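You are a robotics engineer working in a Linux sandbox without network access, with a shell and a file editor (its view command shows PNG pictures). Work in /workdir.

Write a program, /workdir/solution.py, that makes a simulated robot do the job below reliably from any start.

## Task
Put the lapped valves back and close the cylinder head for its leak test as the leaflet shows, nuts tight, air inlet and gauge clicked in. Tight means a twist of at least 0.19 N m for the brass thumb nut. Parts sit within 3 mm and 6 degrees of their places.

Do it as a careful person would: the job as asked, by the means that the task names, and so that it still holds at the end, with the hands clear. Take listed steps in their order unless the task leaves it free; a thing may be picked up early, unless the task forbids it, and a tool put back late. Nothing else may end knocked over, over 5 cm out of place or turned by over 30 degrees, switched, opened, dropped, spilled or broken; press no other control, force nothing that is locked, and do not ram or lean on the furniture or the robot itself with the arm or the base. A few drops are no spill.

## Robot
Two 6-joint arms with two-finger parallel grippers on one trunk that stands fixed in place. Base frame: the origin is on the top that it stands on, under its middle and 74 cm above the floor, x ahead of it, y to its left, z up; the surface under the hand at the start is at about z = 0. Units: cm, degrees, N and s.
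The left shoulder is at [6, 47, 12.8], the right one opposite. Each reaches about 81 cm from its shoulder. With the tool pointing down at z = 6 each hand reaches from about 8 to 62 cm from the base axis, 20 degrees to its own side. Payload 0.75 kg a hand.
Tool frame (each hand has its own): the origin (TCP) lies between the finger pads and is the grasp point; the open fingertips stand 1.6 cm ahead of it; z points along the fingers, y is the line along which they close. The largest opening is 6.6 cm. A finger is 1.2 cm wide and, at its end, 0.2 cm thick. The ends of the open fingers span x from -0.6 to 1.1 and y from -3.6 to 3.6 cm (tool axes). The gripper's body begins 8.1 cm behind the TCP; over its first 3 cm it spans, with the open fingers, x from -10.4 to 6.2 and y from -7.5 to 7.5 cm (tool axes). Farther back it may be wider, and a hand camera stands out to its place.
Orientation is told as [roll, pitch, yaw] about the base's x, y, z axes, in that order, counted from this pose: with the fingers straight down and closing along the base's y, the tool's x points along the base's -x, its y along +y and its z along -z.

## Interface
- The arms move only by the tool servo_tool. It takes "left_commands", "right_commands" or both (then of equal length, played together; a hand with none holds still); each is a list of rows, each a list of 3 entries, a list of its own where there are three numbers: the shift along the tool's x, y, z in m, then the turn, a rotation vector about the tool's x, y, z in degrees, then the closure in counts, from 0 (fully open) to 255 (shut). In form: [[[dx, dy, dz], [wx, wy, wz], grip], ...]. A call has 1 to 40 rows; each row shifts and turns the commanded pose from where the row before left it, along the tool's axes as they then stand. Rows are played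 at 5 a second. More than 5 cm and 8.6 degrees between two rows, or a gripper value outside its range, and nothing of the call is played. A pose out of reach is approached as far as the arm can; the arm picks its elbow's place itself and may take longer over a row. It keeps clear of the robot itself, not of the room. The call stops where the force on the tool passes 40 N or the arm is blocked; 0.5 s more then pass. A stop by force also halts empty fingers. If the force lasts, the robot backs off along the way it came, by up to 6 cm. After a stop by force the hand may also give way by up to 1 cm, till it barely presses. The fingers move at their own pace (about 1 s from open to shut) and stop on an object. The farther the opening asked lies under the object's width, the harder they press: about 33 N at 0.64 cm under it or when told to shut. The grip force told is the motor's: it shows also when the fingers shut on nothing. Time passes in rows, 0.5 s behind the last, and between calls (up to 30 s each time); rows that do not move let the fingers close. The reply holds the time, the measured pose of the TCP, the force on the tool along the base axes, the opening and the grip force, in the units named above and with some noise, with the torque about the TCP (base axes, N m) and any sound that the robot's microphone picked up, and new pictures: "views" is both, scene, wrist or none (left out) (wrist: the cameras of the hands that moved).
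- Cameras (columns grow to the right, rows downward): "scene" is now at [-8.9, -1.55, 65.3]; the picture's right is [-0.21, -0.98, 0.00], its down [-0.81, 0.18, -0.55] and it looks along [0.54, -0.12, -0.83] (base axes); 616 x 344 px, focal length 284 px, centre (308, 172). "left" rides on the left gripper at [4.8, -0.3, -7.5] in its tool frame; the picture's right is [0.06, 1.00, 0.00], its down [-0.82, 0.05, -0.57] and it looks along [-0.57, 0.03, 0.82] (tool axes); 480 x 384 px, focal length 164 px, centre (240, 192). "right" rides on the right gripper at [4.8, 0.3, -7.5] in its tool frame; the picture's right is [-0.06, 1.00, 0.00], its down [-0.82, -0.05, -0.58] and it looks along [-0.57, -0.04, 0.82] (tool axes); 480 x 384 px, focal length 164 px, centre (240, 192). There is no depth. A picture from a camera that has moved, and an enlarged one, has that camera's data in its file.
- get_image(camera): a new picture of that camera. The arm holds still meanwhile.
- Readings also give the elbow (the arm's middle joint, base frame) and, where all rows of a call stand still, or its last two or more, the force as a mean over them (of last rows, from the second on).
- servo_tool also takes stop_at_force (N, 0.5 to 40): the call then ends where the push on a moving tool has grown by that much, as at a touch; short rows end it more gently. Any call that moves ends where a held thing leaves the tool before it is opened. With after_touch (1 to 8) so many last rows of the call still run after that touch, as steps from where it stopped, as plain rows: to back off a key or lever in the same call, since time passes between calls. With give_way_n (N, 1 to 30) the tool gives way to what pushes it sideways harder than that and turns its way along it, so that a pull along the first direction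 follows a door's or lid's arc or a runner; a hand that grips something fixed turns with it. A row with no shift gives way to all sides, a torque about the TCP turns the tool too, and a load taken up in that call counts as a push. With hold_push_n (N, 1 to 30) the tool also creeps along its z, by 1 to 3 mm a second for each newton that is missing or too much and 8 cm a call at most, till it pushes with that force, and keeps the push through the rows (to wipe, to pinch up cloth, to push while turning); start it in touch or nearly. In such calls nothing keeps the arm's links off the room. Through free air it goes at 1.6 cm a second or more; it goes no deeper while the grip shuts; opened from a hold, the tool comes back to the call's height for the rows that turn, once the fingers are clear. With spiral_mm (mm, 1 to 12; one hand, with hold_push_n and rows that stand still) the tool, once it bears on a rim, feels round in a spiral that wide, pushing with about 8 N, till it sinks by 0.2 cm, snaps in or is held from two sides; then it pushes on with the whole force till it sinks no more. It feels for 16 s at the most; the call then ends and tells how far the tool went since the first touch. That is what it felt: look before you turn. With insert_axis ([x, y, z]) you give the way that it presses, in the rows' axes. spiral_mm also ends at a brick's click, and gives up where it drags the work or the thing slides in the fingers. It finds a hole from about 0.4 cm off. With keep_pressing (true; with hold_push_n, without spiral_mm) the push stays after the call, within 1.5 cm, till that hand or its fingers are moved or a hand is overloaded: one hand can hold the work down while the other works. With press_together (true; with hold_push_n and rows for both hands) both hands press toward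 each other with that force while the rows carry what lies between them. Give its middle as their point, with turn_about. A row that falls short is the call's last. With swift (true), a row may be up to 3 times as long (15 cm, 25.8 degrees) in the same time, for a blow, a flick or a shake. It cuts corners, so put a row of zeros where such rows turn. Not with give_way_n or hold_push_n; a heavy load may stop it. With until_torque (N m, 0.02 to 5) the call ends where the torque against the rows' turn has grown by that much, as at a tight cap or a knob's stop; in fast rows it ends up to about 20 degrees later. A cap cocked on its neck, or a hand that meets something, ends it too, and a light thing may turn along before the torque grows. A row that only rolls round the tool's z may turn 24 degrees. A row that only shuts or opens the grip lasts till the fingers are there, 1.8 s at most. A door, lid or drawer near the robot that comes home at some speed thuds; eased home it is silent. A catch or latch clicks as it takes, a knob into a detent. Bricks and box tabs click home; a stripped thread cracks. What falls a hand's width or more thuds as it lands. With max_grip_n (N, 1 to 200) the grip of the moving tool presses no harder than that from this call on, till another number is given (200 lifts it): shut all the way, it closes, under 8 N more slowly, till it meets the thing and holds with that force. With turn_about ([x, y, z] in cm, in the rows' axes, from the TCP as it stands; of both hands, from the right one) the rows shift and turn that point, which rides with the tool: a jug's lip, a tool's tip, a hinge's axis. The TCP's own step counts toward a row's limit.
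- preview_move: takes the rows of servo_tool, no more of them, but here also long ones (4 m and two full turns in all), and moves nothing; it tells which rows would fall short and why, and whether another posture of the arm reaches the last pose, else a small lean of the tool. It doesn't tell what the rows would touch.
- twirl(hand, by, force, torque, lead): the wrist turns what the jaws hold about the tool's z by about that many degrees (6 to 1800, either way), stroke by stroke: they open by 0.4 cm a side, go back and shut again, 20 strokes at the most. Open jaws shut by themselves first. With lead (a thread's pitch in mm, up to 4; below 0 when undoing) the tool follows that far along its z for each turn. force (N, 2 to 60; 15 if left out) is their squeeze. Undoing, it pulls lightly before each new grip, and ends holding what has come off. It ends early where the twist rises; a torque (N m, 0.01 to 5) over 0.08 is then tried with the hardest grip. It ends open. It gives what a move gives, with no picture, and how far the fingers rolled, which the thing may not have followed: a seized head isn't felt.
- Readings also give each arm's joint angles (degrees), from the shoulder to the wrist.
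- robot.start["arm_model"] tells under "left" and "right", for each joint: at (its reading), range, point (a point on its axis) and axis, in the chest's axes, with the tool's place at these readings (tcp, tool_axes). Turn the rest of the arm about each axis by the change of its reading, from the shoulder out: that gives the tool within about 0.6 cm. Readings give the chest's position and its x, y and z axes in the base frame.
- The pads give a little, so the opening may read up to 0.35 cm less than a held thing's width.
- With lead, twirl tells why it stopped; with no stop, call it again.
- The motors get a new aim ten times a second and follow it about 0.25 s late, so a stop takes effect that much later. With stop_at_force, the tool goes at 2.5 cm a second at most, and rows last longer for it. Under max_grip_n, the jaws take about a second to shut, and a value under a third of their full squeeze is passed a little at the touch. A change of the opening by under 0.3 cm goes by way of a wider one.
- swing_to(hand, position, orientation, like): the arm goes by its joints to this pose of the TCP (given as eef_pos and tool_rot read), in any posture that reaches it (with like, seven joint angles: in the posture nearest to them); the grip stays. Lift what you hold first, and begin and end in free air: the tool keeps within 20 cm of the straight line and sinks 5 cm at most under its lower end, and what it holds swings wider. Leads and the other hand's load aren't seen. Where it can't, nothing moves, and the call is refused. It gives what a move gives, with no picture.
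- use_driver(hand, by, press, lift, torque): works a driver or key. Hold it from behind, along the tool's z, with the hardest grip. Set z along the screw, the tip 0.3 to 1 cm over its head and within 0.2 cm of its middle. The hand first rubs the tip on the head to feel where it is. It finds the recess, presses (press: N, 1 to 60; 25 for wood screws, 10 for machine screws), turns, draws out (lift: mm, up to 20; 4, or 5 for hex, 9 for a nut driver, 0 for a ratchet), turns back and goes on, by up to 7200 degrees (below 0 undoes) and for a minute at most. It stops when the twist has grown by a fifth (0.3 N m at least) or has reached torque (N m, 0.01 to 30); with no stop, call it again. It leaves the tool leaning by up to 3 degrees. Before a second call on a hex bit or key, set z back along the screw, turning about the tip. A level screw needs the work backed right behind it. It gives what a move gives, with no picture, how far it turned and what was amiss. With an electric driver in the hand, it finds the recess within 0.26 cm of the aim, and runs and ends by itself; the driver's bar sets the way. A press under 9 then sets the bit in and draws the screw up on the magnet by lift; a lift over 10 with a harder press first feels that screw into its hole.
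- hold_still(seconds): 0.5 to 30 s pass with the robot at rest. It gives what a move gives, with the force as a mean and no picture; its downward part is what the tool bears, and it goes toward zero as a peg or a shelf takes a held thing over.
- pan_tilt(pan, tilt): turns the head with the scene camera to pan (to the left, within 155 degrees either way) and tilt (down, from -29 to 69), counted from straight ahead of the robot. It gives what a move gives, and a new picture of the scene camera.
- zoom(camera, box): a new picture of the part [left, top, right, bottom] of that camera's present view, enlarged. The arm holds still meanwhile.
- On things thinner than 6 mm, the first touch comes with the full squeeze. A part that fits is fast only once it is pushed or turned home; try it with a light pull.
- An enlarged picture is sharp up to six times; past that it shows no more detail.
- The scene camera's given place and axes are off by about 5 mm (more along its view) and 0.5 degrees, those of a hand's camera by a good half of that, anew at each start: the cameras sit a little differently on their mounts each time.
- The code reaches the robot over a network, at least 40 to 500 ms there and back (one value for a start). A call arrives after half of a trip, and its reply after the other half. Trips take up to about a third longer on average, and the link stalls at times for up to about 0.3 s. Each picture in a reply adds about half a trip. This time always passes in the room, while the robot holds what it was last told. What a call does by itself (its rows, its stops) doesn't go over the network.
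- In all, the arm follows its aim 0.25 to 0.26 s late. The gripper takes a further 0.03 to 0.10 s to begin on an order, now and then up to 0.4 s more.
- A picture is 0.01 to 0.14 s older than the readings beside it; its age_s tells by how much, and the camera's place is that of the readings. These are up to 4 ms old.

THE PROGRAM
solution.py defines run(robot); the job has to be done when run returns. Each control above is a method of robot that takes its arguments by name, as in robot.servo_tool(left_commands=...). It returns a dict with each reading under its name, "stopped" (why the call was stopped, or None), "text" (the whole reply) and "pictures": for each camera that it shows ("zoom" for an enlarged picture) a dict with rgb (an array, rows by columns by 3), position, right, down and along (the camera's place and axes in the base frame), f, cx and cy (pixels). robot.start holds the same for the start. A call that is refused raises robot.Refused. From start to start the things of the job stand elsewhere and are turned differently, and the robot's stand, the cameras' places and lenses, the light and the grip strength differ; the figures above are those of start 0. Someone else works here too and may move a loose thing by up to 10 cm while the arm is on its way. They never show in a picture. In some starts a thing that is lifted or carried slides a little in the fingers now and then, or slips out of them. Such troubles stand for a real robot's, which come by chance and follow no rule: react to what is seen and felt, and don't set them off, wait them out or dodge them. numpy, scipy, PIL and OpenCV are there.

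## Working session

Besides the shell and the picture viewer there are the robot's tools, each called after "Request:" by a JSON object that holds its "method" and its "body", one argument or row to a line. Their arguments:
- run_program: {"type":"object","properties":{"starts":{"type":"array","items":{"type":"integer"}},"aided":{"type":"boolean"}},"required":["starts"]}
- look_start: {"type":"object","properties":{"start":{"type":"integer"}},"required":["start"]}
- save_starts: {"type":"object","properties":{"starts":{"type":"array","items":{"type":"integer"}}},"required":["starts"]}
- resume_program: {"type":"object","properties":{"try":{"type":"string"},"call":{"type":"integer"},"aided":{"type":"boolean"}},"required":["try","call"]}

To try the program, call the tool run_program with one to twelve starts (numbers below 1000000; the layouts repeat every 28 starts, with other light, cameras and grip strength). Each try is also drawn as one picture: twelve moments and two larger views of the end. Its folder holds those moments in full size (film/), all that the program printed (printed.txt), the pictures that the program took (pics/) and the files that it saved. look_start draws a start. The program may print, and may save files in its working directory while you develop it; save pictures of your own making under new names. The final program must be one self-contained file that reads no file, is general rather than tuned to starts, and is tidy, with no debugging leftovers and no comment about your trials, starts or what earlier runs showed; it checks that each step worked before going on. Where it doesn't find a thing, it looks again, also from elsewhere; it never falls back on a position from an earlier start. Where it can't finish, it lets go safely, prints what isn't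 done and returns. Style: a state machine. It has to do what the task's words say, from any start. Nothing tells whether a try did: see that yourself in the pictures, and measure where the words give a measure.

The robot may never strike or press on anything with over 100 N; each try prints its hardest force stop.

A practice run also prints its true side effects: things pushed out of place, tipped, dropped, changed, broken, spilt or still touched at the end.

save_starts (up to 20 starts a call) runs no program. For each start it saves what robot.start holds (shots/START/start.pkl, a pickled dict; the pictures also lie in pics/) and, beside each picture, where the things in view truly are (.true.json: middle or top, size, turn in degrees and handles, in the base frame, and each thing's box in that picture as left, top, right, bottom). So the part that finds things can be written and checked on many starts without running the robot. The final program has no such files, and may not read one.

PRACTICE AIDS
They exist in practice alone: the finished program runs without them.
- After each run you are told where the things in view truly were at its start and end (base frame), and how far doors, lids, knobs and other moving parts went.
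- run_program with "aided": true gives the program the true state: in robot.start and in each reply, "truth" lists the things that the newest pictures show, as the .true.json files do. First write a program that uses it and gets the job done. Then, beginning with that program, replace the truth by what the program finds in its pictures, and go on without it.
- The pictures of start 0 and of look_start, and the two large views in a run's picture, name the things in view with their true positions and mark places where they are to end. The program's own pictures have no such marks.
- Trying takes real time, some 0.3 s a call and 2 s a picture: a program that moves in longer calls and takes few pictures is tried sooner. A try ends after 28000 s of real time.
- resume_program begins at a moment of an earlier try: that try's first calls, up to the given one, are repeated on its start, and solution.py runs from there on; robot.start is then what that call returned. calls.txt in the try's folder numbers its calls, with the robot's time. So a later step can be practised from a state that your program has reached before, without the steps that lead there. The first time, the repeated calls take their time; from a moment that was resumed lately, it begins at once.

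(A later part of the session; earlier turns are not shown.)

```bash
cd /workdir; cat src/90_job.py
```

```text
# --------------------------------------------------------------------------------------------
# The job, as a state machine
# --------------------------------------------------------------------------------------------

SURVEY_ANGLES = [(-18, 54), (-34, 50), (0, 50)]
MOST_ROUNDS, MOST_TROUBLES = 45, 8
OFFSETS = [(0, 0), (0, 0), (0.1, 0), (-0.1, 0), (0, 0.1), (0, -0.1), (0.13, 0.13), (-0.13, -0.13), (0.13, -0.13), (-0.13, 0.13)]
STROKE_END, NUT_OPEN, NUT_SOFT, NUT_FINGERTIPS = 160, 3.0, 2.0, 2.3
SEATED_TWIST, TIGHT_TWIST, AIMED_TWIST = 0.15, 0.27, 0.32

State = enum.Enum("State", "SURVEY CALIBRATE CHOOSE SEARCH APPROACH GRASP CARRY SET_DOWN INSERT SCREW TIGHTEN "
                           "CLICK RELEASE VERIFY PRESS RECOVER FINISH END")


class Job:
    """Each state is a method that does one step, checks it, and returns the next state."""

    def __init__(self, robot):
        self.robot, self.bench, self.dice = robot, Bench(), np.random.default_rng(1)
        self.hands = [Hand(robot, "right"), Hand(robot, "left")]
        self.hand, self.todo = self.hands[0], list(SEATS)
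        self.plan = self.load = self.target = self.release_height = None
        self.rounds = self.troubles = self.misses = self.strokes = 0
        self.on_stud = False

    def run(self):
        state = State.SURVEY
        while state is not State.END:
            try:
                state = getattr(self, state.name.lower())()
            except (Interrupted, self.robot.Refused) as trouble:
                print(f"{state.name.lower()}: {trouble}")
                self.troubles += 1
                self.hand.wariness += 0.15 * ("out of reach" in str(trouble))
                giving_up = self.troubles > MOST_TROUBLES or self.bench.head is None
                state = State.END if state is State.FINISH else State.FINISH if giving_up else State.RECOVER
        print("Not done: " + ", ".join(seat.name for seat in self.todo) if self.todo else "All parts are fitted.")

    # ---- Helpers

    def go(self, q):
        margin = UNCALIBRATED * (self.hand.white is None)
        self.hand.follow(route(self.hand, q, self.bench.obstacles(margin=margin), self.load))

    def park(self):
        self.hand.grip = 0
        if np.abs(self.hand.q - PARKED[self.hand.side]).max() > 5:
            self.go(PARKED[self.hand.side])

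    def use(self, hand):
        if hand is not self.hand:
            self.park()
            self.hand = hand

    def holding(self):
        return self.load is not None and self.hand.gap > 0.5 * self.plan.hold.width - 0.05

    def check_load(self):
        if not self.holding():
            raise Interrupted(f"the {self.load.kind.name} has left the fingers")

    def height(self):
        """How far the load's foot is above its place."""
        return apply(self.hand.tool, self.load.pose[:3, 3])[2] - self.target[2, 3]

    def tool_for(self, offset):
        """The tool pose that has the load this far off its place; a round one keeps its spin."""
        place, now = shifted(self.target, offset), self.hand.tool @ self.load.pose
        if self.load.kind.round:
            place = pose(place[:3, 3], turn_between(now[:3, 2], place[:3, 2]) @ now[:3, :3])
        return place @ self.load.into

    def lower_to(self, height, offset=(0, 0)):
        self.hand.line(self.tool_for([*offset, height]), 0.5, learn=False)

    def forget(self, thing):
        """The thing is not where it was taken to be: look round there next."""
        self.bench.loose.remove(thing)
        self.bench.mistakes.append((thing.kind, thing.middle))
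        if thing.merit > 0.45:
            self.bench.lose(thing.middle, 12)
        else:
            self.bench.suspect(thing.middle, 8, 0.3)
        return State.SEARCH

    # ---- Finding out where things are

    def survey(self):
        for hand in self.hands:
            hand.follow(between(hand.q, PARKED[hand.side], 6))
        found = any(survey_scene(self.robot, self.bench, pan, tilt) for pan, tilt in SURVEY_ANGLES)
        return State.CALIBRATE if found else State.FINISH

    def calibrate(self):
        calibration, first = Calibration(self.hand, self.bench), self.hand is self.hands[0]
        if calibration.run() or calibration.run():
            return State.SEARCH if first else State.CHOOSE
        if first:
            return State.FINISH
        self.hands.remove(self.hand)
        return State.CHOOSE

    def search(self):
        self.use(self.hands[0])
        look_over(self.hand, self.bench, self.bench.most_doubtful(), self.dice)
        return State.CHOOSE

    def choose(self):
        """Pick the part for the next seat, the hand for it and the hold."""
        self.rounds += 1
        if not self.todo or self.rounds > MOST_ROUNDS:
            return State.FINISH
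        if self.hands[0].white is None:
            return State.CALIBRATE
        seats = [seat for seat in self.todo if seat is self.todo[0] or seat.kind in VALVES]
        options = [(thing, seat) for seat in seats for thing in self.bench.candidates(seat.kind)
                   if thing.merit > (0.36 if thing.near or self.rounds > 3 else 0.44)]
        plans = [direct_plan(self.hands, thing, seat, self.bench.head, self.bench.obstacles(thing), 2 * DETOUR)
                 for thing, seat in options]
        self.plan = cheapest(plans) or cheapest(plan_for(self.hands, thing, seat, self.bench) for thing, seat in options)
        if self.plan is None:
            for thing, _ in options:
                self.bench.suspect(thing.middle, 6, 3)
            return State.SEARCH
        self.use(self.plan.hand)
        return State.APPROACH if self.hand.white is not None else State.CALIBRATE

    # ---- Taking a part

    def approach(self):
        """Bring the open fingers round the part, looking at it twice on the way."""
        hand, bench, thing, hold = self.hand, self.bench, self.plan.thing, self.plan.hold
        hand.grip = 0
        self.go(hand.joints_for(backed(thing.pose @ hold.tool, LOOK_BACK)))
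        view, seen = see_part(hand, bench, thing)
        if seen is None:
            return self.forget(thing)
        planned = take_cost(hand, thing, hold, bench.obstacles(thing))
        as_expected = seen.kind is thing.kind and angle_between(seen.pose[:3, 2], thing.pose[:3, 2]) < 12
        bench.correct(thing, seen)
        if not as_expected or take_cost(hand, thing, hold, bench.obstacles(thing)) > planned + 2:
            return State.CHOOSE
        hand.grip = counts(open_gap(hold.width))
        jutting = FINGER_END - apply(inverse(hold.tool), thing.kind.corners)[:, 2].min()
        hand.reach(backed(thing.pose @ hold.tool, np.clip(jutting + 0.8, 2.0, 3.2)), 0.3)
        if not see_part_again(hand, bench, thing, view):
            hand.line(backed(hand.tool, 3))
            return self.forget(thing)
        hand.reach(thing.pose @ hold.tool, 0.3, 1.2)
        return State.GRASP

    def grasp(self):
        hand, thing, hold = self.hand, self.plan.thing, self.plan.hold
        hand.set_gap(0)
        for seat in self.todo:
            if thing.kind in VALVES and seat.kind in VALVES and abs(hand.gap + 0.15 - seat.kind.grips[0][2]) < 0.12:
                self.plan.seat = seat if self.plan.seat in SEATS else self.plan.seat
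                thing.kind, hold.width = seat.kind, seat.kind.grips[0][2]
        if not -min(0.42, 0.6 * hold.width) < hand.gap - hold.width < 0.15:
            hand.set_gap(open_gap(hold.width))
            hand.line(backed(hand.tool, 4))
            return self.forget(thing)
        inside = inverse(hand.tool) @ thing.pose
        self.load = Thing(thing.kind, shifted(inside, -EY * apply(inside, hold.centre)[1]))
        self.bench.loose.remove(thing)
        self.misses = 0
        hand.line(lifted(hand.tool), 1.2, learn=False)
        self.check_load()
        see_load(hand, self.load, hold)
        return State.CARRY

    def carry(self):
        """Bring the part over its seat, and measure both."""
        hand, bench, load, plan = self.hand, self.bench, self.load, self.plan
        place = bench.head @ plan.seat.pose
        cost, spin, self.release_height = best_fitting(hand, plan.seat, load.into, plan.hold.width, bench.head,
                                                       bench.obstacles())
        if plan.seat in SEATS and (cost > BARRED + 4 or self.misses >= len(OFFSETS)):
            plan.seat = way_station(bench, hand, load, plan.hold.width)
            return State.CARRY
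        tool = place @ flat(0, 0, 0, spin) @ load.into
        tool = shifted(tool, EZ * plan.seat.look)
        aside = 8 * tool[:3, 1] + 0.5 * EZ if plan.seat.kind is PLATES and plan.seat in SEATS else 0 * EZ
        aside = max((aside, aside * [-1, -1, 1]), key=lambda shift: min(joint_margin(hand.joints_for(shifted(tool, shift))), 12))
        self.go(hand.joints_for(shifted(tool, aside)))
        self.check_load()
        see_load(hand, load, plan.hold)
        if plan.seat not in SEATS:
            self.target = place
            return State.SET_DOWN
        _, head = see_head(hand, bench, Thing(load.kind, hand.tool @ load.pose))
        self.target = head @ bench.place_of(plan.seat)
        if aside.any():
            hand.line(tool)
        return State.INSERT

    def set_down(self):
        """Put the part on the bench, to take it again with a better hold."""
        hand, load = self.hand, self.load
        self.lower_to(-0.15)
        hand.set_gap(open_gap(self.plan.hold.width))
        self.bench.loose.append(Thing(load.kind, shifted(hand.tool @ load.pose, -EZ * self.height()), 0.9, True))
        self.load = None
        hand.line(backed(hand.tool, 4), 1.5)
        return State.CHOOSE

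    # ---- Fitting it

    def insert(self):
        """Line the part up and feel whether it goes in; if not, lift it and try a little to one side."""
        hand, load, seat = self.hand, self.load, self.plan.seat
        foot, offset = load.pose[:3, 3], OFFSETS[self.misses]
        hand.reach(self.tool_for([*offset, seat.hover]), 0.35, 1.2)
        hand.trim(foot, self.target[:3, 3] + [*offset, seat.entry], 0.09 if load.kind in VALVES else 0.045)
        self.check_load()
        for push in (self.height() - seat.entry + 0.6, 0.4):
            hand.sink(foot, push)
            if self.height() < seat.entry - (0.22 if load.kind is NUTS else 0.35):
                return {NUTS: State.SCREW, INLETS: State.CLICK, GAUGES: State.CLICK}.get(load.kind, State.RELEASE)
        return self.miss()

    def miss(self):
        self.misses += 1
        self.hand.line(self.tool_for([0, 0, self.plan.seat.look]), 1.0, learn=False)
        return State.CARRY

    def screw(self):
        """Run the nut down in strokes of the wrist, with a grip so soft that it slips at the seat."""
        hand = self.hand
        if not self.on_stud:
            self.on_stud, self.load, self.strokes, self.misses = True, None, 0, 0
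            hand.roll(min(STROKE_END - hand.q[5], 200), 0)
        while self.strokes < 10:
            self.regrip_nut()
            self.strokes += 1
            try:
                hand.roll(STROKE_END - hand.command[5], NUT_SOFT, until_torque=SEATED_TWIST)
            except Interrupted as stop:
                if "torque" not in str(stop):
                    raise
                return State.TIGHTEN
            if hand.gap < NUT_SOFT + 0.1:
                self.on_stud = False
                return State.RELEASE
            if hand.twist > SEATED_TWIST + 0.05:
                return State.TIGHTEN
        return State.TIGHTEN

    def regrip_nut(self):
        """Let the nut go, wind the wrist back and centre it over the stud."""
        hand = self.hand
        hand.roll(-STROKE_END - hand.command[5], NUT_OPEN, learn=True)
        centred = pose(self.target[:3, 3] + EZ * (NUT_FINGERTIPS + FINGER_END),
                       turn_between(hand.tool[:3, 2], -EZ) @ hand.tool[:3, :3])
        error = difference(hand.tool, centred)
        if np.linalg.norm(error[:2]) > 0.13 or abs(error[2]) > 0.2 or np.linalg.norm(error[3:]) > 1.5:
            hand.line(centred)

    def tighten(self):
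        """Turn on in small steps with the hardest grip till the twist is enough.

        Where the pads slip over the knurl the twist rises and falls, so its peak is what counts.
        """
        hand, peak = self.hand, 0.0
        if hand.q[5] > STROKE_END - 35 or self.misses:
            self.regrip_nut()
        start = hand.tool[:3, 3]
        for _ in range(10):
            hand.roll(3.5, 0)
            if hand.twist > max(peak, TIGHT_TWIST) - 0.03:
                again = [self.robot.hold_still(seconds=0.5)[hand.side + "_torque"][2] for _ in range(3)]
                peak = max(peak, np.mean(again + [hand.twist]))
            if peak > AIMED_TWIST or np.linalg.norm(hand.tool[:3, 3] - start) > 0.35:
                break
        self.misses += 1
        if peak > (AIMED_TWIST if self.misses < 2 else TIGHT_TWIST):
            self.on_stud = False
            return State.RELEASE
        self.strokes = min(self.strokes, 8)
        return State.FINISH if self.misses > 5 else State.TIGHTEN if peak > 0 else State.SCREW

    def click(self):
        """Push the part home till its catch is heard."""
        self.hand.heard = ""
        for height in (0.2, -0.3, -0.6, -0.9, -1.2):
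            self.lower_to(height)
            if "snap" in self.hand.heard or "click" in self.hand.heard:
                return State.RELEASE
        return self.miss()

    def release(self):
        hand = self.hand
        if self.load is not None and self.load.kind not in (INLETS, GAUGES):
            self.lower_to(self.release_height - 0.15 * (self.load.kind is PLATES))
            if self.height() > self.release_height + 0.45:
                self.lower_to(self.release_height - 0.3)
            if self.height() > self.release_height + 0.45:
                return self.miss()
        self.load, self.misses, hand.heard = None, 0, ""
        hand.set_gap(min(self.plan.hold.width + 0.7, FULL_GAP))
        hand.line(shifted(backed(hand.tool, 2.5), EZ * 1.5), 1.5, learn=False)
        return State.VERIFY

    def verify(self):
        """Look whether the part sits in its place."""
        hand, bench, seat = self.hand, self.bench, self.plan.seat
        place = bench.place_of(seat)
        placed, share = see_fitted(hand, bench, seat.kind, place, seat.entry + 0.4)
        if share < 0.2:
            bench.lose(bench.head[:3, 3], 18)
            return State.CHOOSE
        if placed[2, 3] - place[2, 3] > 0.3 and self.misses < 2:
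            return State.PRESS
        bench.fitted.append(Thing(seat.kind, place if seat.kind.round else flat(*placed[:2, 3], place[2, 3], heading(placed[:, 0]))))
        bench.name_valves()
        self.todo.remove(seat)
        self.rounds = self.troubles = 0
        print(f"Fitted: {seat.name}")
        return State.CHOOSE

    def press(self):
        """Push a part that has stuck on its way down."""
        self.misses += 1
        return State.VERIFY

    # ---- Trouble, and the end

    def recover(self):
        """Get clear after a move that was stopped, and go on from what the hand then holds."""
        hand = self.hand
        hand.note(self.robot.hold_still(seconds=0.5), False)
        if self.on_stud:
            return State.SCREW
        if self.holding():
            self.misses += 1
            hand.line(shifted(hand.tool, 1.5 * EZ), learn=False)
            return State.CARRY
        if self.load is not None:
            self.bench.lose(hand.tool[:3, 3], 11)
            self.load = None
        hand.set_gap(open_gap(max(hand.gap, 0)))
        hand.line(lifted(hand.tool), learn=False)
        return State.CHOOSE

    def finish(self):
        """Lay down whatever is still held, and take the hands clear."""
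        if self.holding():
            self.plan.seat = way_station(self.bench, self.hand, self.load, self.plan.hold.width)
            self.carry()
            self.set_down()
        if self.bench.head is not None:
            self.load = None
            self.hand.set_gap(open_gap(max(self.hand.gap, 0)))
            self.park()
        return State.END


def run(robot):
    Job(robot).run()
```

```bash
cd /workdir; cat src/10_geometry.py src/20_arm.py
```

```text
import collections
import enum
import functools
import itertools

import cv2
import numpy as np
from scipy import ndimage
from scipy.optimize import least_squares
from scipy.spatial.transform import Rotation

# --------------------------------------------------------------------------------------------
# Geometry. Lengths are in cm, angles in degrees; a pose is a 4 x 4 matrix.
# --------------------------------------------------------------------------------------------

EX, EY, EZ = np.eye(3)
TOOL_DOWN = np.diag([-1.0, 1.0, -1.0])


def unit(v):
    v = np.asarray(v, float)
    return v / np.maximum(np.linalg.norm(v, axis=-1, keepdims=True), 1e-12)


def turn(vector):
    """Rotation matrix of a rotation vector."""
    return cv2.Rodrigues(np.radians(np.asarray(vector, float)))[0]


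def turn_of(matrix):
    """Rotation vector of a rotation matrix."""
    return Rotation.from_matrix(matrix[:3, :3]).as_rotvec(degrees=True)


def turn_between(a, b):
    """Smallest rotation that takes direction a to direction b."""
    axis = np.cross(unit(a), unit(b))
    if np.linalg.norm(axis) < 1e-9:
        axis = np.cross(a, EX if abs(unit(a)[0]) < 0.9 else EY)
    return turn(unit(axis) * angle_between(a, b))


def angle_between(a, b):
    return float(np.degrees(np.arccos(np.clip(unit(a) @ unit(b), -1, 1))))


def wrap(angle):
    return (angle + 180.0) % 360.0 - 180.0


def heading(v):
    return float(np.degrees(np.arctan2(v[1], v[0])))


def level(angle):
    """Level direction with this heading."""
    return np.array([np.cos(np.radians(angle)), np.sin(np.radians(angle)), 0.0])


def pose(position=(0, 0, 0), rotation=None):
    result = np.eye(4)
    result[:3, 3] = position
    if rotation is not None:
        result[:3, :3] = rotation
    return result


def inverse(a):
    return pose(-a[:3, :3].T @ a[:3, 3], a[:3, :3].T)


def apply(a, points):
    return np.asarray(points, float) @ a[:3, :3].T + a[:3, 3]


def shifted(a, shift):
    return pose(shift) @ a


def nudged(a, step):
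    """The pose moved by step[:3] and turned by step[3:], both along its own axes."""
    return a @ pose(step[:3], turn(step[3:]))


def difference(a, b):
    """The step that nudges pose a into pose b."""
    d = inverse(a) @ b
    return np.r_[d[:3, 3], turn_of(d)]


def flat(x, y, z, yaw):
    return pose([x, y, z], turn(EZ * yaw))
# --------------------------------------------------------------------------------------------
# The arms
# --------------------------------------------------------------------------------------------

SHOULDERS = {"left": np.array([6.0, 47.0, 12.8]), "right": np.array([6.0, -47.0, 12.8])}
MOUNTS = {"left": pose([4.752, -0.277, -7.449], turn([-28.081, -26.451, 83.616])),
          "right": pose([4.745, 0.293, -7.526], turn([-26.878, -28.518, 90.198]))}
UPPER_ARM, FOREARM, WRIST_TO_TCP = np.array([6.0, 0.0, 30.0]), 30.0, 19.974
JOINT_RANGE = np.array([[-170, -100, 14, -170, 12, -170], [170, 66, 172, 170, 122, 170]], float)
FULL_GAP = 6.6


def forward(side, q):
    """Tool pose for the six joint angles."""
    upper = turn(EZ * q[0]) @ turn(EY * q[1])
    fore = upper @ turn(EY * q[2])
    tool = fore @ turn(EZ * q[3]) @ turn(EY * q[4]) @ turn(EZ * q[5])
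    return pose(SHOULDERS[side] + upper @ UPPER_ARM + fore[:, 2] * FOREARM + tool[:, 2] * WRIST_TO_TCP, tool)


def backward(side, tool):
    """Joint angles for a tool pose; a wrist out of reach gives the stretched arm."""
    wrist = tool[:3, 3] - tool[:3, 2] * WRIST_TO_TCP - SHOULDERS[side]
    out, upper = np.hypot(wrist[0], wrist[1]), np.linalg.norm(UPPER_ARM)
    bend = np.arccos(np.clip((wrist @ wrist - upper ** 2 - FOREARM ** 2) / (2 * upper * FOREARM), -1, 1))
    lean = np.arctan2(out, wrist[2]) - np.arctan2(FOREARM * np.sin(bend), upper + FOREARM * np.cos(bend))
    crook = np.arctan2(UPPER_ARM[0], UPPER_ARM[2])
    q = np.degrees([np.arctan2(wrist[1], wrist[0]), lean - crook, bend + crook])
    m = (turn(EZ * q[0]) @ turn(EY * (q[1] + q[2]))).T @ tool[:3, :3]
    return np.r_[q, np.degrees([np.arctan2(m[1, 2], m[0, 2]), np.arccos(np.clip(m[2, 2], -1, 1)),
                                np.arctan2(m[2, 1], -m[2, 0])])]


def joint_margin(q):
    """Degrees left to the nearest limit; below 0 the pose is out of reach."""
    return float(min((q - JOINT_RANGE[0]).min(), (JOINT_RANGE[1] - q).min()))


def counts(gap):
    """The grip value for an opening."""
    return int(np.clip(round(255 * (1 - gap / FULL_GAP) + 2), 0, 255)) if gap < FULL_GAP else 0


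def read_pose(reply, side):
    rotation = Rotation.from_euler("xyz", reply[side + "_tool_rot"], degrees=True).as_matrix()
    return pose(reply[side + "_eef_pos"], rotation @ TOOL_DOWN)


class Interrupted(Exception):
    """A move was stopped or fell short."""


class Hand:
    """One arm. Poses are true ones: the readings are corrected by what calibration has found.

    Each joint sticks till its command leads by a certain lag, which is added to the commands.
    Every move tells a little about three things for each joint: the lag's middle, its half width,
    and where the command itself lies, which is not told and is lost when a move is stopped.
    """

    LAG = np.array([[0.0, -0.7, -0.45, 0.0, 0.0, 0.0], [0.2, 0.6, 0.45, 0.3, 0.25, 0.3]]).T
    LOADED = np.array([0.1, 1.0, 0.7, 0.2, 0.3, 0.05])

    def __init__(self, robot, side):
        self.robot, self.side = robot, side
        self.errors = np.zeros(19)
        self.grip, self.heard, self.white, self.wariness = 0, "", None, 0.0
        self.reply = robot.start
        self.q = backward(side, read_pose(robot.start, side))
        self.lag = self.LAG.copy()
        self.command = self.q + self.lag[:, 0]
        self.doubt = np.array([np.diag([0.2 * load, 0.5 * width, width]) ** 2 for load, width in zip(self.LOADED, self.LAG[:, 1])])
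        self.way, self.run_up = np.zeros(6), np.zeros(6)

    def true_joints(self, q, errors=None):
        errors = self.errors if errors is None else errors
        upper, fore = np.sin(np.radians([q[1] + 11.3, q[1] + q[2]]))
        tool = np.sin(np.radians(q[1] + q[2] + q[4]))
        sag = np.array([0, errors[6] * upper + errors[7] * fore, errors[8] * fore, 0, errors[9] * tool, 0])
        return q + errors[:6] + sag

    def links(self, q):
        """Points along the upper arm and the forearm."""
        q = self.true_joints(q)
        upper = turn(EZ * q[0]) @ turn(EY * q[1])
        shoulder = SHOULDERS[self.side] + self.errors[16:]
        elbow = shoulder + upper @ UPPER_ARM
        wrist = elbow + upper @ turn(EY * q[2])[:, 2] * FOREARM
        return np.vstack([np.linspace(shoulder, elbow, 9)[3:], np.linspace(elbow, wrist, 12)])

    def joints_for(self, tool):
        wanted = backward(self.side, shifted(tool, -self.errors[16:]))
        q = wanted
        for _ in range(3):
            q = q + wanted - self.true_joints(q)
        return q

    def mount(self, errors=None):
        return nudged(MOUNTS[self.side], (self.errors if errors is None else errors)[10:16])

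    def picture_joints(self, picture):
        return backward(self.side, camera_pose(picture) @ inverse(MOUNTS[self.side]))

    def tool_at(self, q, errors=None):
        errors = self.errors if errors is None else errors
        return shifted(forward(self.side, self.true_joints(q, errors)), errors[16:])

    @property
    def tool(self):
        return self.tool_at(self.q)

    @property
    def gap(self):
        return self.reply[self.side + "_finger_gap"]

    @property
    def force(self):
        return np.array(self.reply[self.side + "_force"])

    @property
    def twist(self):
        """Torque with which the hand turns clockwise, seen from above."""
        return self.reply[self.side + "_torque"][2]

    def note(self, reply, learn=True):
        q = backward(self.side, read_pose(reply, self.side))
        moved = q - self.q
        self.reply, self.q = reply, q
        travel = np.abs(moved[1:3]).sum()
        self.doubt[:, 0, 0] += self.LOADED ** 2 * ((0.006 * travel) ** 2 + 4e-4)
        self.doubt[:, 2, 2] += min(self.doubt[:, 2, 2].max() * (np.abs(moved[:5]).max() / 120) ** 2, 1.0)
        for j in np.flatnonzero(learn & (self.way != 0) & ((moved * self.way > 0.12) | (self.run_up > 2.5))):
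            h = np.array([1.0, self.way[j], -1.0])
            surprise = self.command[j] - q[j] - h[:2] @ self.lag[j]
            spread = h @ self.doubt[j] @ h + 0.1 ** 2
            gain = self.doubt[j] @ h / (spread * max(1.0, abs(surprise) / (3 * np.sqrt(spread))))
            self.lag[j] += gain[:2] * surprise
            self.command[j] += gain[2] * surprise
            self.doubt[j] -= np.outer(gain, h @ self.doubt[j])
        self.run_up = np.zeros(6)

    def lose_track(self):
        """After a call that moved the command by itself, take it to lie where the arm rests."""
        middle, width = self.lag.T
        reset = "now the measured one" in self.reply["text"]
        self.command = self.q + (np.clip(0, middle - width, middle + width) if reset else middle)
        self.doubt[:, 2, 2] += np.array([0.7, 0.7, 0.7, 1.0, 1.0, 3.0]) ** 2
        self.way = np.zeros(6)

    def send(self, rows, command, learn, **options):
        """Play rows that take the command to these joint angles."""
        reply = self.robot.servo_tool(**{self.side + "_commands": rows}, **options)
        short = "out of reach" in reply["text"]
        self.command = command.copy()
        self.heard += reply["text"].partition("heard:")[2].partition("\n")[0]
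        self.note(reply, learn and not (short or reply["stopped"]))
        if short or reply["stopped"]:
            missed = np.linalg.norm(difference(forward(self.side, self.q), forward(self.side, command - self.lag[:, 0]))[:3])
            self.lose_track()
            if reply["stopped"] or missed > 1.0:
                raise Interrupted(reply["stopped"] or "out of reach")

    def play(self, commands, learn=True):
        """Send joint commands as rows."""
        rows, reached = [], [self.command]
        for q in commands:
            start = reached[-1]
            step = difference(forward(self.side, start), forward(self.side, q))
            parts = int(max(np.linalg.norm(step[:3]) / 4.5, np.linalg.norm(step[3:]) / 7.8)) + 1
            for here in np.linspace(start, q, parts + 1)[1:]:
                step = difference(forward(self.side, reached[-1]), forward(self.side, here))
                rows.append([(step[:3] / 100).tolist(), step[3:].tolist(), self.grip])
                reached.append(here)
        for first in range(0, len(rows), 40):
            self.send(rows[first:first + 40], reached[min(first + 40, len(rows))], learn and first + 40 >= len(rows))

    def roll(self, angle, gap, learn=False, **options):
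        """Set the fingers, then turn the last joint alone."""
        self.grip, count = counts(gap), int(abs(angle) / 23.9) + 1
        rows = [[[0, 0, 0], [0, 0, float(part)], self.grip] for part in [0] + [angle / count] * count]
        self.way = np.eye(6)[5] * np.sign(angle)
        self.send(rows, self.command + np.eye(6)[5] * angle, learn, **options)

    def follow(self, path, **options):
        """Follow joint angles, leading each joint by its lag in the way that it has to go."""
        commands, before, lead = [], self.q, self.command - self.q
        self.way, self.run_up = np.zeros(6), np.zeros(6)
        for q in path:
            going = np.abs(q - before) > 0.05
            self.run_up = np.where(going, self.run_up * (self.way == np.sign(q - before)) + np.abs(q - before), self.run_up)
            self.way = np.where(going, np.sign(q - before), self.way)
            lead = np.where(going, self.lag[:, 0] + self.way * self.lag[:, 1], lead)
            before = np.where(going, q, before)
            commands.append(before + lead)
        self.play(commands, **options)

    def line(self, target, speed=2.5, **options):
        """Move straight to a pose, by so many cm a row."""
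        start = self.tool
        step = difference(start, target)
        count = int(max(np.linalg.norm(step[:3]) / speed, np.linalg.norm(step[3:]) / (2.5 * speed))) + 1
        self.follow([self.joints_for(nudged(start, step * k / count)) for k in range(1, count + 1)], **options)

    def reach(self, target, within, speed=2.5):
        """Move straight to a pose, and correct till the TCP is near enough to it."""
        for _ in range(3):
            self.line(target, speed)
            error = difference(self.tool, target)
            if np.linalg.norm(error[:3]) < within and np.linalg.norm(error[3:]) < 6 * within:
                break

    def slopes(self, point):
        """How far a point of the tool goes for a degree of each joint."""
        here = apply(self.tool, point)
        return np.array([apply(self.tool_at(self.q + 0.1 * step), point) - here for step in np.eye(6)]).T / 0.1

    def inch(self, change, **options):
        """Turn some joints a little; the others are left to stick where they are."""
        way = np.sign(change)
        fresh = self.q + change + self.lag[:, 0] + 0.85 * way * self.lag[:, 1]
        onward = self.command + change
        command = np.where(way == 0, self.command, np.where(way == self.way, onward, fresh))
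        self.way = np.where(way == 0, self.way, way)
        self.play([command], **options)

    def trim(self, point, goal, within):
        """Bring a point of the tool to where the shoulder alone will sink it to a goal.

        The joints move in jerks of about a millimetre, so it may take several tries.
        """
        way_down = self.slopes(point)[:, 1]
        onto_level = np.c_[np.eye(2), -way_down[:2] / way_down[2]]
        for _ in range(10):
            error = onto_level @ (goal - apply(self.tool, point))
            if np.linalg.norm(error) <= within:
                break
            slopes = onto_level @ self.slopes(point)
            joints = next((c for c in ([0, 4], [0, 2]) if np.linalg.svd(slopes[:, c])[1][-1] > 0.17), [0, 2])
            change = np.zeros(6)
            change[joints] = np.linalg.lstsq(slopes[:, joints], error, rcond=0.05)[0]
            self.inch(change * (np.abs(change) * np.linalg.norm(slopes, axis=0) > 0.55 * within))

    def sink(self, point, depth):
        """Lower a point of the tool by the shoulder alone, which leaves the other joints as trimmed."""
        self.inch(np.eye(6)[1] * -depth / self.slopes(point)[2, 1], learn=False)

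    def set_gap(self, gap):
        self.grip = counts(gap)
        self.play([self.command], learn=False)
```

```bash
cd /workdir; cat src/30_edges.py src/50_kinds.py
```

```text
# --------------------------------------------------------------------------------------------
# Pictures, and the fitting of a shape's edges to them
# --------------------------------------------------------------------------------------------


class View:
    """A picture with its camera's pose in the frame in which things are to be measured."""

    BINS = 8

    def __init__(self, picture, camera=None, hidden=None):
        self.rgb = picture["rgb"]
        self.f = picture["f"]
        self.centre = np.array([picture["cx"], picture["cy"]]) - 0.5
        self.size = np.array(self.rgb.shape[1::-1])
        self.camera = camera_pose(picture) if camera is None else camera
        self.hidden = np.zeros(self.rgb.shape[:2], np.uint8) if hidden is None else hidden
        self.hidden[[0, 1, -2, -1]] = self.hidden[:, [0, 1, -2, -1]] = 1
        self.responses, self.tints = {}, {}

    def lab(self):
        return cv2.GaussianBlur(cv2.cvtColor(self.rgb.astype(np.float32) / 255, cv2.COLOR_RGB2Lab), (0, 0), 1.0)

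    def slopes(self):
        """The colours' gradients to the right and downward."""
        return [cv2.Scharr(self.lab, -1, *way, scale=1 / 32) for way in ((1, 0), (0, 1))]

    def grain(self):
        energy = np.linalg.norm(np.hstack([slope[::3, ::3][self.hidden[::3, ::3] == 0] for slope in self.slopes]), axis=1)
        return max(float(np.percentile(np.r_[energy, 1.0], 30)), 0.1)

    @property
    def eye(self):
        return self.camera[:3, 3]

    def project(self, points):
        local = (np.asarray(points, float) - self.eye) @ self.camera[:3, :3]
        return self.f * local[..., :2] / np.maximum(local[..., 2:], 0.1) + self.centre

    def rays(self, pixels):
        local = (np.asarray(pixels, float) - self.centre) / self.f
        return unit(np.concatenate([local, np.ones_like(local[..., :1])], -1) @ self.camera[:3, :3].T)

    def on_plane(self, pixels, z):
        rays = self.rays(pixels)
        return self.eye + rays * (z - self.eye[2]) / np.minimum(rays[..., 2:], -0.05)

    def scale_at(self, point):
        """Pixels per cm."""
        return self.f / max((point - self.eye) @ self.camera[:3, 2], 1.0)

    def cover(self, mask, points, margin):
        """Mark in a mask what lies behind the convex body with these corners."""
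        hull = cv2.convexHull(np.round(self.project(points)).clip(-20000, 20000).astype(np.int32))
        cv2.fillConvexPoly(mask, hull, 1)
        cv2.polylines(mask, [hull], True, 1, 2 * int(margin) + 1)

    def hide(self, points, margin=3):
        self.cover(self.hidden, points, margin)

    def lookup(self, image, pixels):
        at = np.clip(np.rint(pixels), 0, self.size - 1).astype(int)
        return image[at[..., 1], at[..., 0]]

    def shows(self, pixels):
        return self.lookup(self.hidden, pixels) == 0

    def response(self, slack, step=1):
        """For each direction, and each step-th pixel, how well an edge within slack pixels has that normal."""
        if (slack, step) not in self.responses:
            dx, dy = self.slopes
            xx, yy, xy = (np.einsum("ijk,ijk->ij", a, b) for a, b in ((dx, dx), (dy, dy), (dx, dy)))
            strength = (xx + yy) / (xx + yy + (4 * self.grain) ** 2) * (self.hidden == 0)
            normal = 0.5 * np.arctan2(2 * xy, xx - yy)
            disc, layers = cv2.getStructuringElement(cv2.MORPH_ELLIPSE, (2 * slack + 1, 2 * slack + 1)), []
            for k in range(self.BINS):
                layer = cv2.dilate(strength * cv2.pow(np.cos(normal - np.pi * k / self.BINS), 16), disc)
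                layer -= cv2.blur(layer, (8 * slack + 17,) * 2)
                layers.append(layer[::step, ::step] * (self.hidden[::step, ::step] == 0))
            self.responses[slack, step] = np.array(layers)
        return self.responses[slack, step]

    def find_edges(self, pixels, normals, signs, reach):
        """Offset of the likeliest edge along each normal, and its weight from 0 to 1."""
        steps = np.arange(-np.ceil(reach) - 1, np.ceil(reach) + 1.1, dtype=np.float32)
        at = (pixels[:, None] + steps[None, :, None] * normals[:, None]).astype(np.float32)
        dx, dy = (cv2.remap(d, at[..., 0], at[..., 1], cv2.INTER_LINEAR) for d in self.slopes)
        across = dx * normals[:, None, :1] + dy * normals[:, None, 1:]
        power = (across ** 2).sum(-1)
        height = np.sqrt(power)
        quality = (power / ((dx ** 2 + dy ** 2).sum(-1) + 1e-9)) ** 4 * power / (power + (4 * self.grain) ** 2)
        quality *= (across[..., 0] * signs[:, None] >= 0) * self.shows(at)
        peak = (height[:, 1:-1] >= height[:, :-2]) & (height[:, 1:-1] > height[:, 2:])
        merit = (quality * height ** 0.3 * np.exp(-(steps / reach) ** 2))[:, 1:-1] * peak
        row, best = np.arange(len(pixels)), merit.argmax(1) + 1
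        before, top, after = height[row, best - 1], height[row, best], height[row, best + 1]
        fraction = np.clip(0.5 * (after - before) / np.maximum(2 * top - before - after, 1e-6), -0.5, 0.5)
        return steps[best] + fraction, quality[row, best] * (merit.max(1) > 0)


def camera_pose(picture):
    axes = np.array([picture["right"], picture["down"], picture["along"]]).T
    return pose(picture["position"], Rotation.from_matrix(axes).as_matrix())


def outline(shape, placed, view):
    """The edges of a placed shape that the view can show: points, pixels, normals and signs."""
    points, tangents, signs = shape.edges(apply(inverse(placed), view.eye))
    world = apply(placed, points)
    pixels = view.project(world)
    along = view.project(apply(placed, points + 0.01 * tangents)) - pixels
    keep = view.shows(pixels) & (np.linalg.norm(along, axis=1) > 1e-3 * view.scale_at(placed[:3, 3]))
    normals = unit(along[keep]) @ [[0.0, 1.0], [-1.0, 0.0]]
    return points[keep], pixels[keep], normals, signs[keep]


def edge_terms(shape, placed, view, reach):
    """Offsets of the picture's edges, their weights, and how a nudge of the shape moves them."""
    points, pixels, normals, signs = outline(shape, placed, view)
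    if len(points) == 0:
        return np.zeros(0), np.zeros(0), np.zeros((0, 6))
    offsets, weights = view.find_edges(pixels, normals, signs, reach)
    to_camera = inverse(view.camera) @ placed
    local = apply(to_camera, points)
    depth = np.maximum(local[:, 2:], 0.1)
    slope = np.hstack([normals, -(normals * local[:, :2]).sum(1, keepdims=True) / depth]) * view.f / depth
    slope = slope @ to_camera[:3, :3]
    return offsets, weights, np.hstack([slope, np.radians(np.cross(points, slope))])


def leeway(shift, twist, frame=None):
    """Stiffness that holds a pose within these spreads along and about the axes of a frame on it."""
    frame = pose() if frame is None else frame
    into = frame[:3, :3].T
    lever = into @ np.radians(np.cross(np.eye(3), frame[:3, 3])).T
    scaled = np.block([[into, lever], [np.zeros((3, 3)), into]])
    scaled /= np.r_[np.broadcast_to(shift, 3), np.broadcast_to(twist, 3)][:, None]
    return scaled.T @ scaled


def fit(shape, guess, views, stiffness, reaches=(8, 6, 4, 3, 2.5, 2, 2), expected=None):
    """Move the shape till its edges lie on those of the pictures.

    The stiffness ties it to the expected pose (by default the guess). Returns the pose and the
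    share of edges that were found on it.
    """
    expected = guess if expected is None else expected
    placed, share = guess, 0.0
    for reach in reaches:
        terms = [edge_terms(shape, placed, view, reach) for view in views]
        offsets, weights, slopes = (np.concatenate(part) for part in zip(*terms))
        if len(offsets) < 12:
            return placed, 0.0
        pull, step = stiffness @ difference(placed, expected), np.zeros(6)
        independent = min(1.0, 25 * len(views) / len(offsets))
        for width in (0.6 * reach, 0.4 * reach, 0.3 * reach):
            misfit = offsets - slopes @ step
            trust = independent * weights / (1 + (misfit / width) ** 2) ** 2 / (0.3 + 0.5 * width ** 2)
            step = np.linalg.solve(slopes.T @ (trust[:, None] * slopes) + stiffness, slopes.T @ (trust * offsets) + pull)
        placed = nudged(placed, step)
        share = float(np.mean(weights * np.exp(-((offsets - slopes @ step) / 1.5) ** 2)))
    return placed, share


def padded(maps, margin):
    """A map, or a pile of them, with a margin of nothing all round."""
    return np.pad(maps, [(0, 0)] * (maps.ndim - 2) + [(margin, margin)] * 2)


def sweep(shape, placed, view, radius, slack, count=1):
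    """Slide the shape's outline over the picture; the best matches as (score, pose)."""
    _, pixels, normals, _ = outline(shape, placed, view)
    if len(pixels) < 12:
        return []
    pixels, normals = pixels[::len(pixels) // 160 + 1], normals[::len(normals) // 160 + 1]
    bins = np.rint(np.arctan2(normals[:, 1], normals[:, 0]) * View.BINS / np.pi).astype(int) % View.BINS
    radius, stride = int(radius), max(int(slack), 1)
    response = padded(view.response(slack), radius)
    span = 2 * radius + 1
    scores = sum(response[k, y:y + span:stride, x:x + span:stride]
                 for (x, y), k in zip(np.rint(pixels).astype(int), bins)) / len(pixels)
    middle, found = pixels.mean(0), []
    for _ in range(count):
        y, x = np.unravel_index(scores.argmax(), scores.shape)
        swing = turn_between(view.rays(middle), view.rays(middle + np.array([x, y]) * stride - radius))
        found.append((float(scores[y, x]), pose(view.eye, swing) @ shifted(placed, -view.eye)))
        scores[max(y - 2, 0):y + 3, max(x - 2, 0):x + 3] = -1
    return found
# --------------------------------------------------------------------------------------------
# Kinds of things and the ways to hold them
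# --------------------------------------------------------------------------------------------

MOST_TILT = 57


class Hold:
    """A grip: the tool's pose in the thing's frame, the width between the pads, and a cost."""

    def __init__(self, centre, across, lean, depth, pad, width, cost):
        """The pads meet centre at x = pad, depth cm from their ends; the tool leans from the thing's axis."""
        rotation = turn(EZ * (across - 90)) @ TOOL_DOWN @ turn(EY * lean)
        self.tool = pose(centre - rotation @ [pad, 0, FINGER_END - depth], rotation)
        self.centre, self.width, self.cost, self.lean = centre, width, cost, lean
        self.style = (tuple(centre), lean, depth)


class Kind:
    """A sort of thing.

    colour: the tints it may show; for a thing of several colours, a dict from those to points of its skin.
    tilts: the ways it can lie on the bench, each with how readily such a sighting is believed.
    grips: (centre, heading of the line between the pads or None for any, width, cost).
    depths: how far the fingers may reach past a grip's centre, the best first.
    """

    def __init__(self, name, shape, colour=None, tilts=None, count=1, grips=(), depths=()):
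        self.name, self.shape, self.tilts, self.count = name, shape, tilts or {0: 1}, count
        self.grips, self.depths = grips, depths
        self.round = isinstance(shape, Lathe)
        self.corners = np.vstack(shape.hulls())
        self.middle = (self.corners.min(0) + self.corners.max(0)) / 2
        self.radius = float(np.linalg.norm(self.corners - self.middle, axis=1).max())
        cloud = np.random.default_rng(0).uniform(self.corners.min(0), self.corners.max(0), (3000, 3))
        depth = shape.distance(cloud)
        self.inside = cloud[depth < -0.08][:24]
        self.skin = np.vstack([self.corners, cloud[np.abs(depth + 0.04) < 0.08][:int(25 * self.radius)]])
        several = isinstance(colour, dict)
        self.patches = [(points, several, tints) for tints, points in (colour if several else {colour: self.inside}).items()]

    def lying(self, tilt):
        """Its pose on the bench at this tilt, with its middle over the origin."""
        rotation = turn(EY * tilt)
        lowest = (self.corners @ rotation.T)[:, 2].min()
        return pose(-(rotation @ self.middle) * [1, 1, 0] - EZ * lowest, rotation)

    def holds(self, placed, leans, pad, grips):
        """The holds that come from above on a thing that lies like this."""
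        up = placed[2, :3]
        anyhow = np.arange(0, 360, 15)
        if abs(up[2]) < 0.97:
            anyhow = heading(np.cross(EZ, up)) + np.add.outer((0, 180), (0, -7, 7, -15, 15, -27, 27)).ravel()
        for centre, across, width, cost in self.grips[:grips]:
            for line, lean in itertools.product(anyhow if across is None else (across, across + 180), leans):
                tilt = angle_between(turn(EZ * (line - 90)) @ TOOL_DOWN @ turn(EY * lean)[:, 2], -up)
                for rank, depth in enumerate(self.depths if tilt < MOST_TILT else ()):
                    extra = 0.4 * rank + (tilt / 50) ** 2 + 3 * (level(line) @ up) ** 2
                    yield Hold(np.array(centre, float), line, lean, depth, pad, width, cost + extra)


def axis_grips(*grips):
    return [((0, 0, height), None, width, cost) for height, width, cost in grips]


def hoops(*places):
    return np.vstack([ring([0, 0, height], radius, pitch=0.5)[0] for radius, height in places])


Tint = collections.namedtuple("Tint", "hue spread saturation value", defaults=(0, 180, (-1, 2), (-1, 9)))
STEEL, WOOD = (Tint(saturation=(-1, 0.3)),), (Tint(36, 10, (0.33, 0.6)),)
WHITE, BLACK = (Tint(saturation=(-1, 0.22), value=(0.42, 9)),), (Tint(value=(-1, 0.45)),)
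RED, BLUE = (Tint(9, 13, (0.5, 2)),), (Tint(217, 18, (0.38, 2)),)
GLARE = Tint(saturation=(-1, 0.55), value=(1.28, 9))
BRASS, YELLOW = (Tint(38, 13, (0.52, 2)), GLARE), (Tint(43, 11, (0.6, 2)), GLARE)
INLET_FACES = {YELLOW: hoops((0.695, 1.6), (0.695, 2.2), (0.695, 2.8), (0.55, 3.1), (0.57, 1.2))}
GAUGE_FACES = {WHITE: hoops((1.0, 5)), BLACK: hoops((2.085, 4), (1.6, 3.18)), BRASS: hoops((0.64, 1.6), (0.64, 2.2))}

STEM_GRIPS = axis_grips((4.4, 0.49, 0.8), (2.9, 0.49, 1.6), (1.4, 0.49, 2.4))
LARGE = Kind("large valve", LARGE_VALVE, STEEL, {81.5: 1}, 1, axis_grips((6.7, 2.49, 0)) + STEM_GRIPS, (0.8, 0.55, 0.3))
SMALL = Kind("small valve", SMALL_VALVE, STEEL, {83: 1}, 1, axis_grips((6.7, 2.09, 0)) + STEM_GRIPS, (0.7, 0.5, 0.3))
DOWELS = Kind("dowel", DOWEL, STEEL, {0: 1, 90: 1.6}, 2, axis_grips((1.55, 1.2, 0), (1.0, 1.2, 1)), (0.45, 0.3, 0.15))
SEALS = Kind("seal", SEAL, RED, {0: 1}, 1, [((0.2, 4.63, 0.15), 90, 3.93, 0), ((3.63, 0.4, 0.15), 0, 1.95, 0.5),
                                            ((-3.38, 0.4, 0.15), 0, 1.5, 0.8), ((0, -3.43, 0.15), 90, 1.55, 1.5)],
             (0.45, 0.1))
PLATES = Kind("plate", PLATE, BLUE, {0: 1}, 1, [((0.2, 0.6, 2.2), 0, 2.3, 0), ((0.2, 0, 2.2), 90, 5.6, 1.5)], (0.65, 0.3))
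NUTS = Kind("thumb nut", NUT, BRASS, {0: 1, 90: 1.3, 180: 1}, 4, axis_grips((2.6, 2.4, 0), (0.9, 1.7, 1.5)),
            (0.55, 0.3))
INLETS = Kind("air inlet", INLET, INLET_FACES, {0: 1, 90: 1.3, 180: 1}, 1, axis_grips((2.4, 1.39, 0)), (0.7, 0.45, 0.25))
GAUGES = Kind("gauge", GAUGE, GAUGE_FACES, {0: 1, 62: 1.3, 90: 1.3, 180: 1}, 1,
              axis_grips((4.05, 4.2, 0), (2.2, 1.35, 1.5)), (0.8, 0.4))
VALVES = (LARGE, SMALL)
PARTS = [LARGE, SMALL, DOWELS, SEALS, PLATES, NUTS, INLETS, GAUGES]
BOARDS = [Kind("nut board", NUT_BOARD, WOOD), Kind("valve block", VALVE_BLOCK, WOOD),
          Kind("roller board", ROLLER_BOARD, WOOD), Kind("bulb board", BULB_BOARD, WOOD)]
DECKS, CASTINGS, STUDS_KIND = Kind("deck", HEAD), Kind("cylinder head", CASTING), Kind("stud", STUD)
ARM_BASES, SHOULDER_KIND = Kind("arm base", ARM_BASE), Kind("shoulder", SHOULDER_BODY)
MASTS, MAST_FEET = Kind("mast", MAST), Kind("mast foot", MAST_FOOT)


class Thing:
    """A thing of some kind somewhere. Its merit tells how sure that is; near, if a hand has seen it."""

    def __init__(self, kind, placed, merit=1.0, near=False):
        self.kind, self.merit, self.near = kind, merit, near
        self.move_to(placed)

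    def move_to(self, placed):
        self.pose, self.into, self.middle = placed, inverse(placed), apply(placed, self.kind.middle)

    @property
    def tilt(self):
        return angle_between(self.pose[:3, 2], EZ)

    @property
    def belief(self):
        return self.kind.tilts[min(self.kind.tilts, key=lambda tilt: abs(tilt - self.tilt))]

    def matches(self, other):
        """Whether the two are of a kind and lie alike."""
        axis = 2 if self.kind.round else 0
        return (self.kind is other.kind and np.linalg.norm(self.middle - other.middle) < 1.5
                and angle_between(self.pose[:3, axis], other.pose[:3, axis]) < 25)

    @property
    def corners(self):
        return apply(self.pose, self.kind.corners)

    def distance(self, points):
        return self.kind.shape.distance(apply(self.into, points))

    def hulls(self):
        return [apply(self.pose, hull) for hull in self.kind.shape.hulls()]
```

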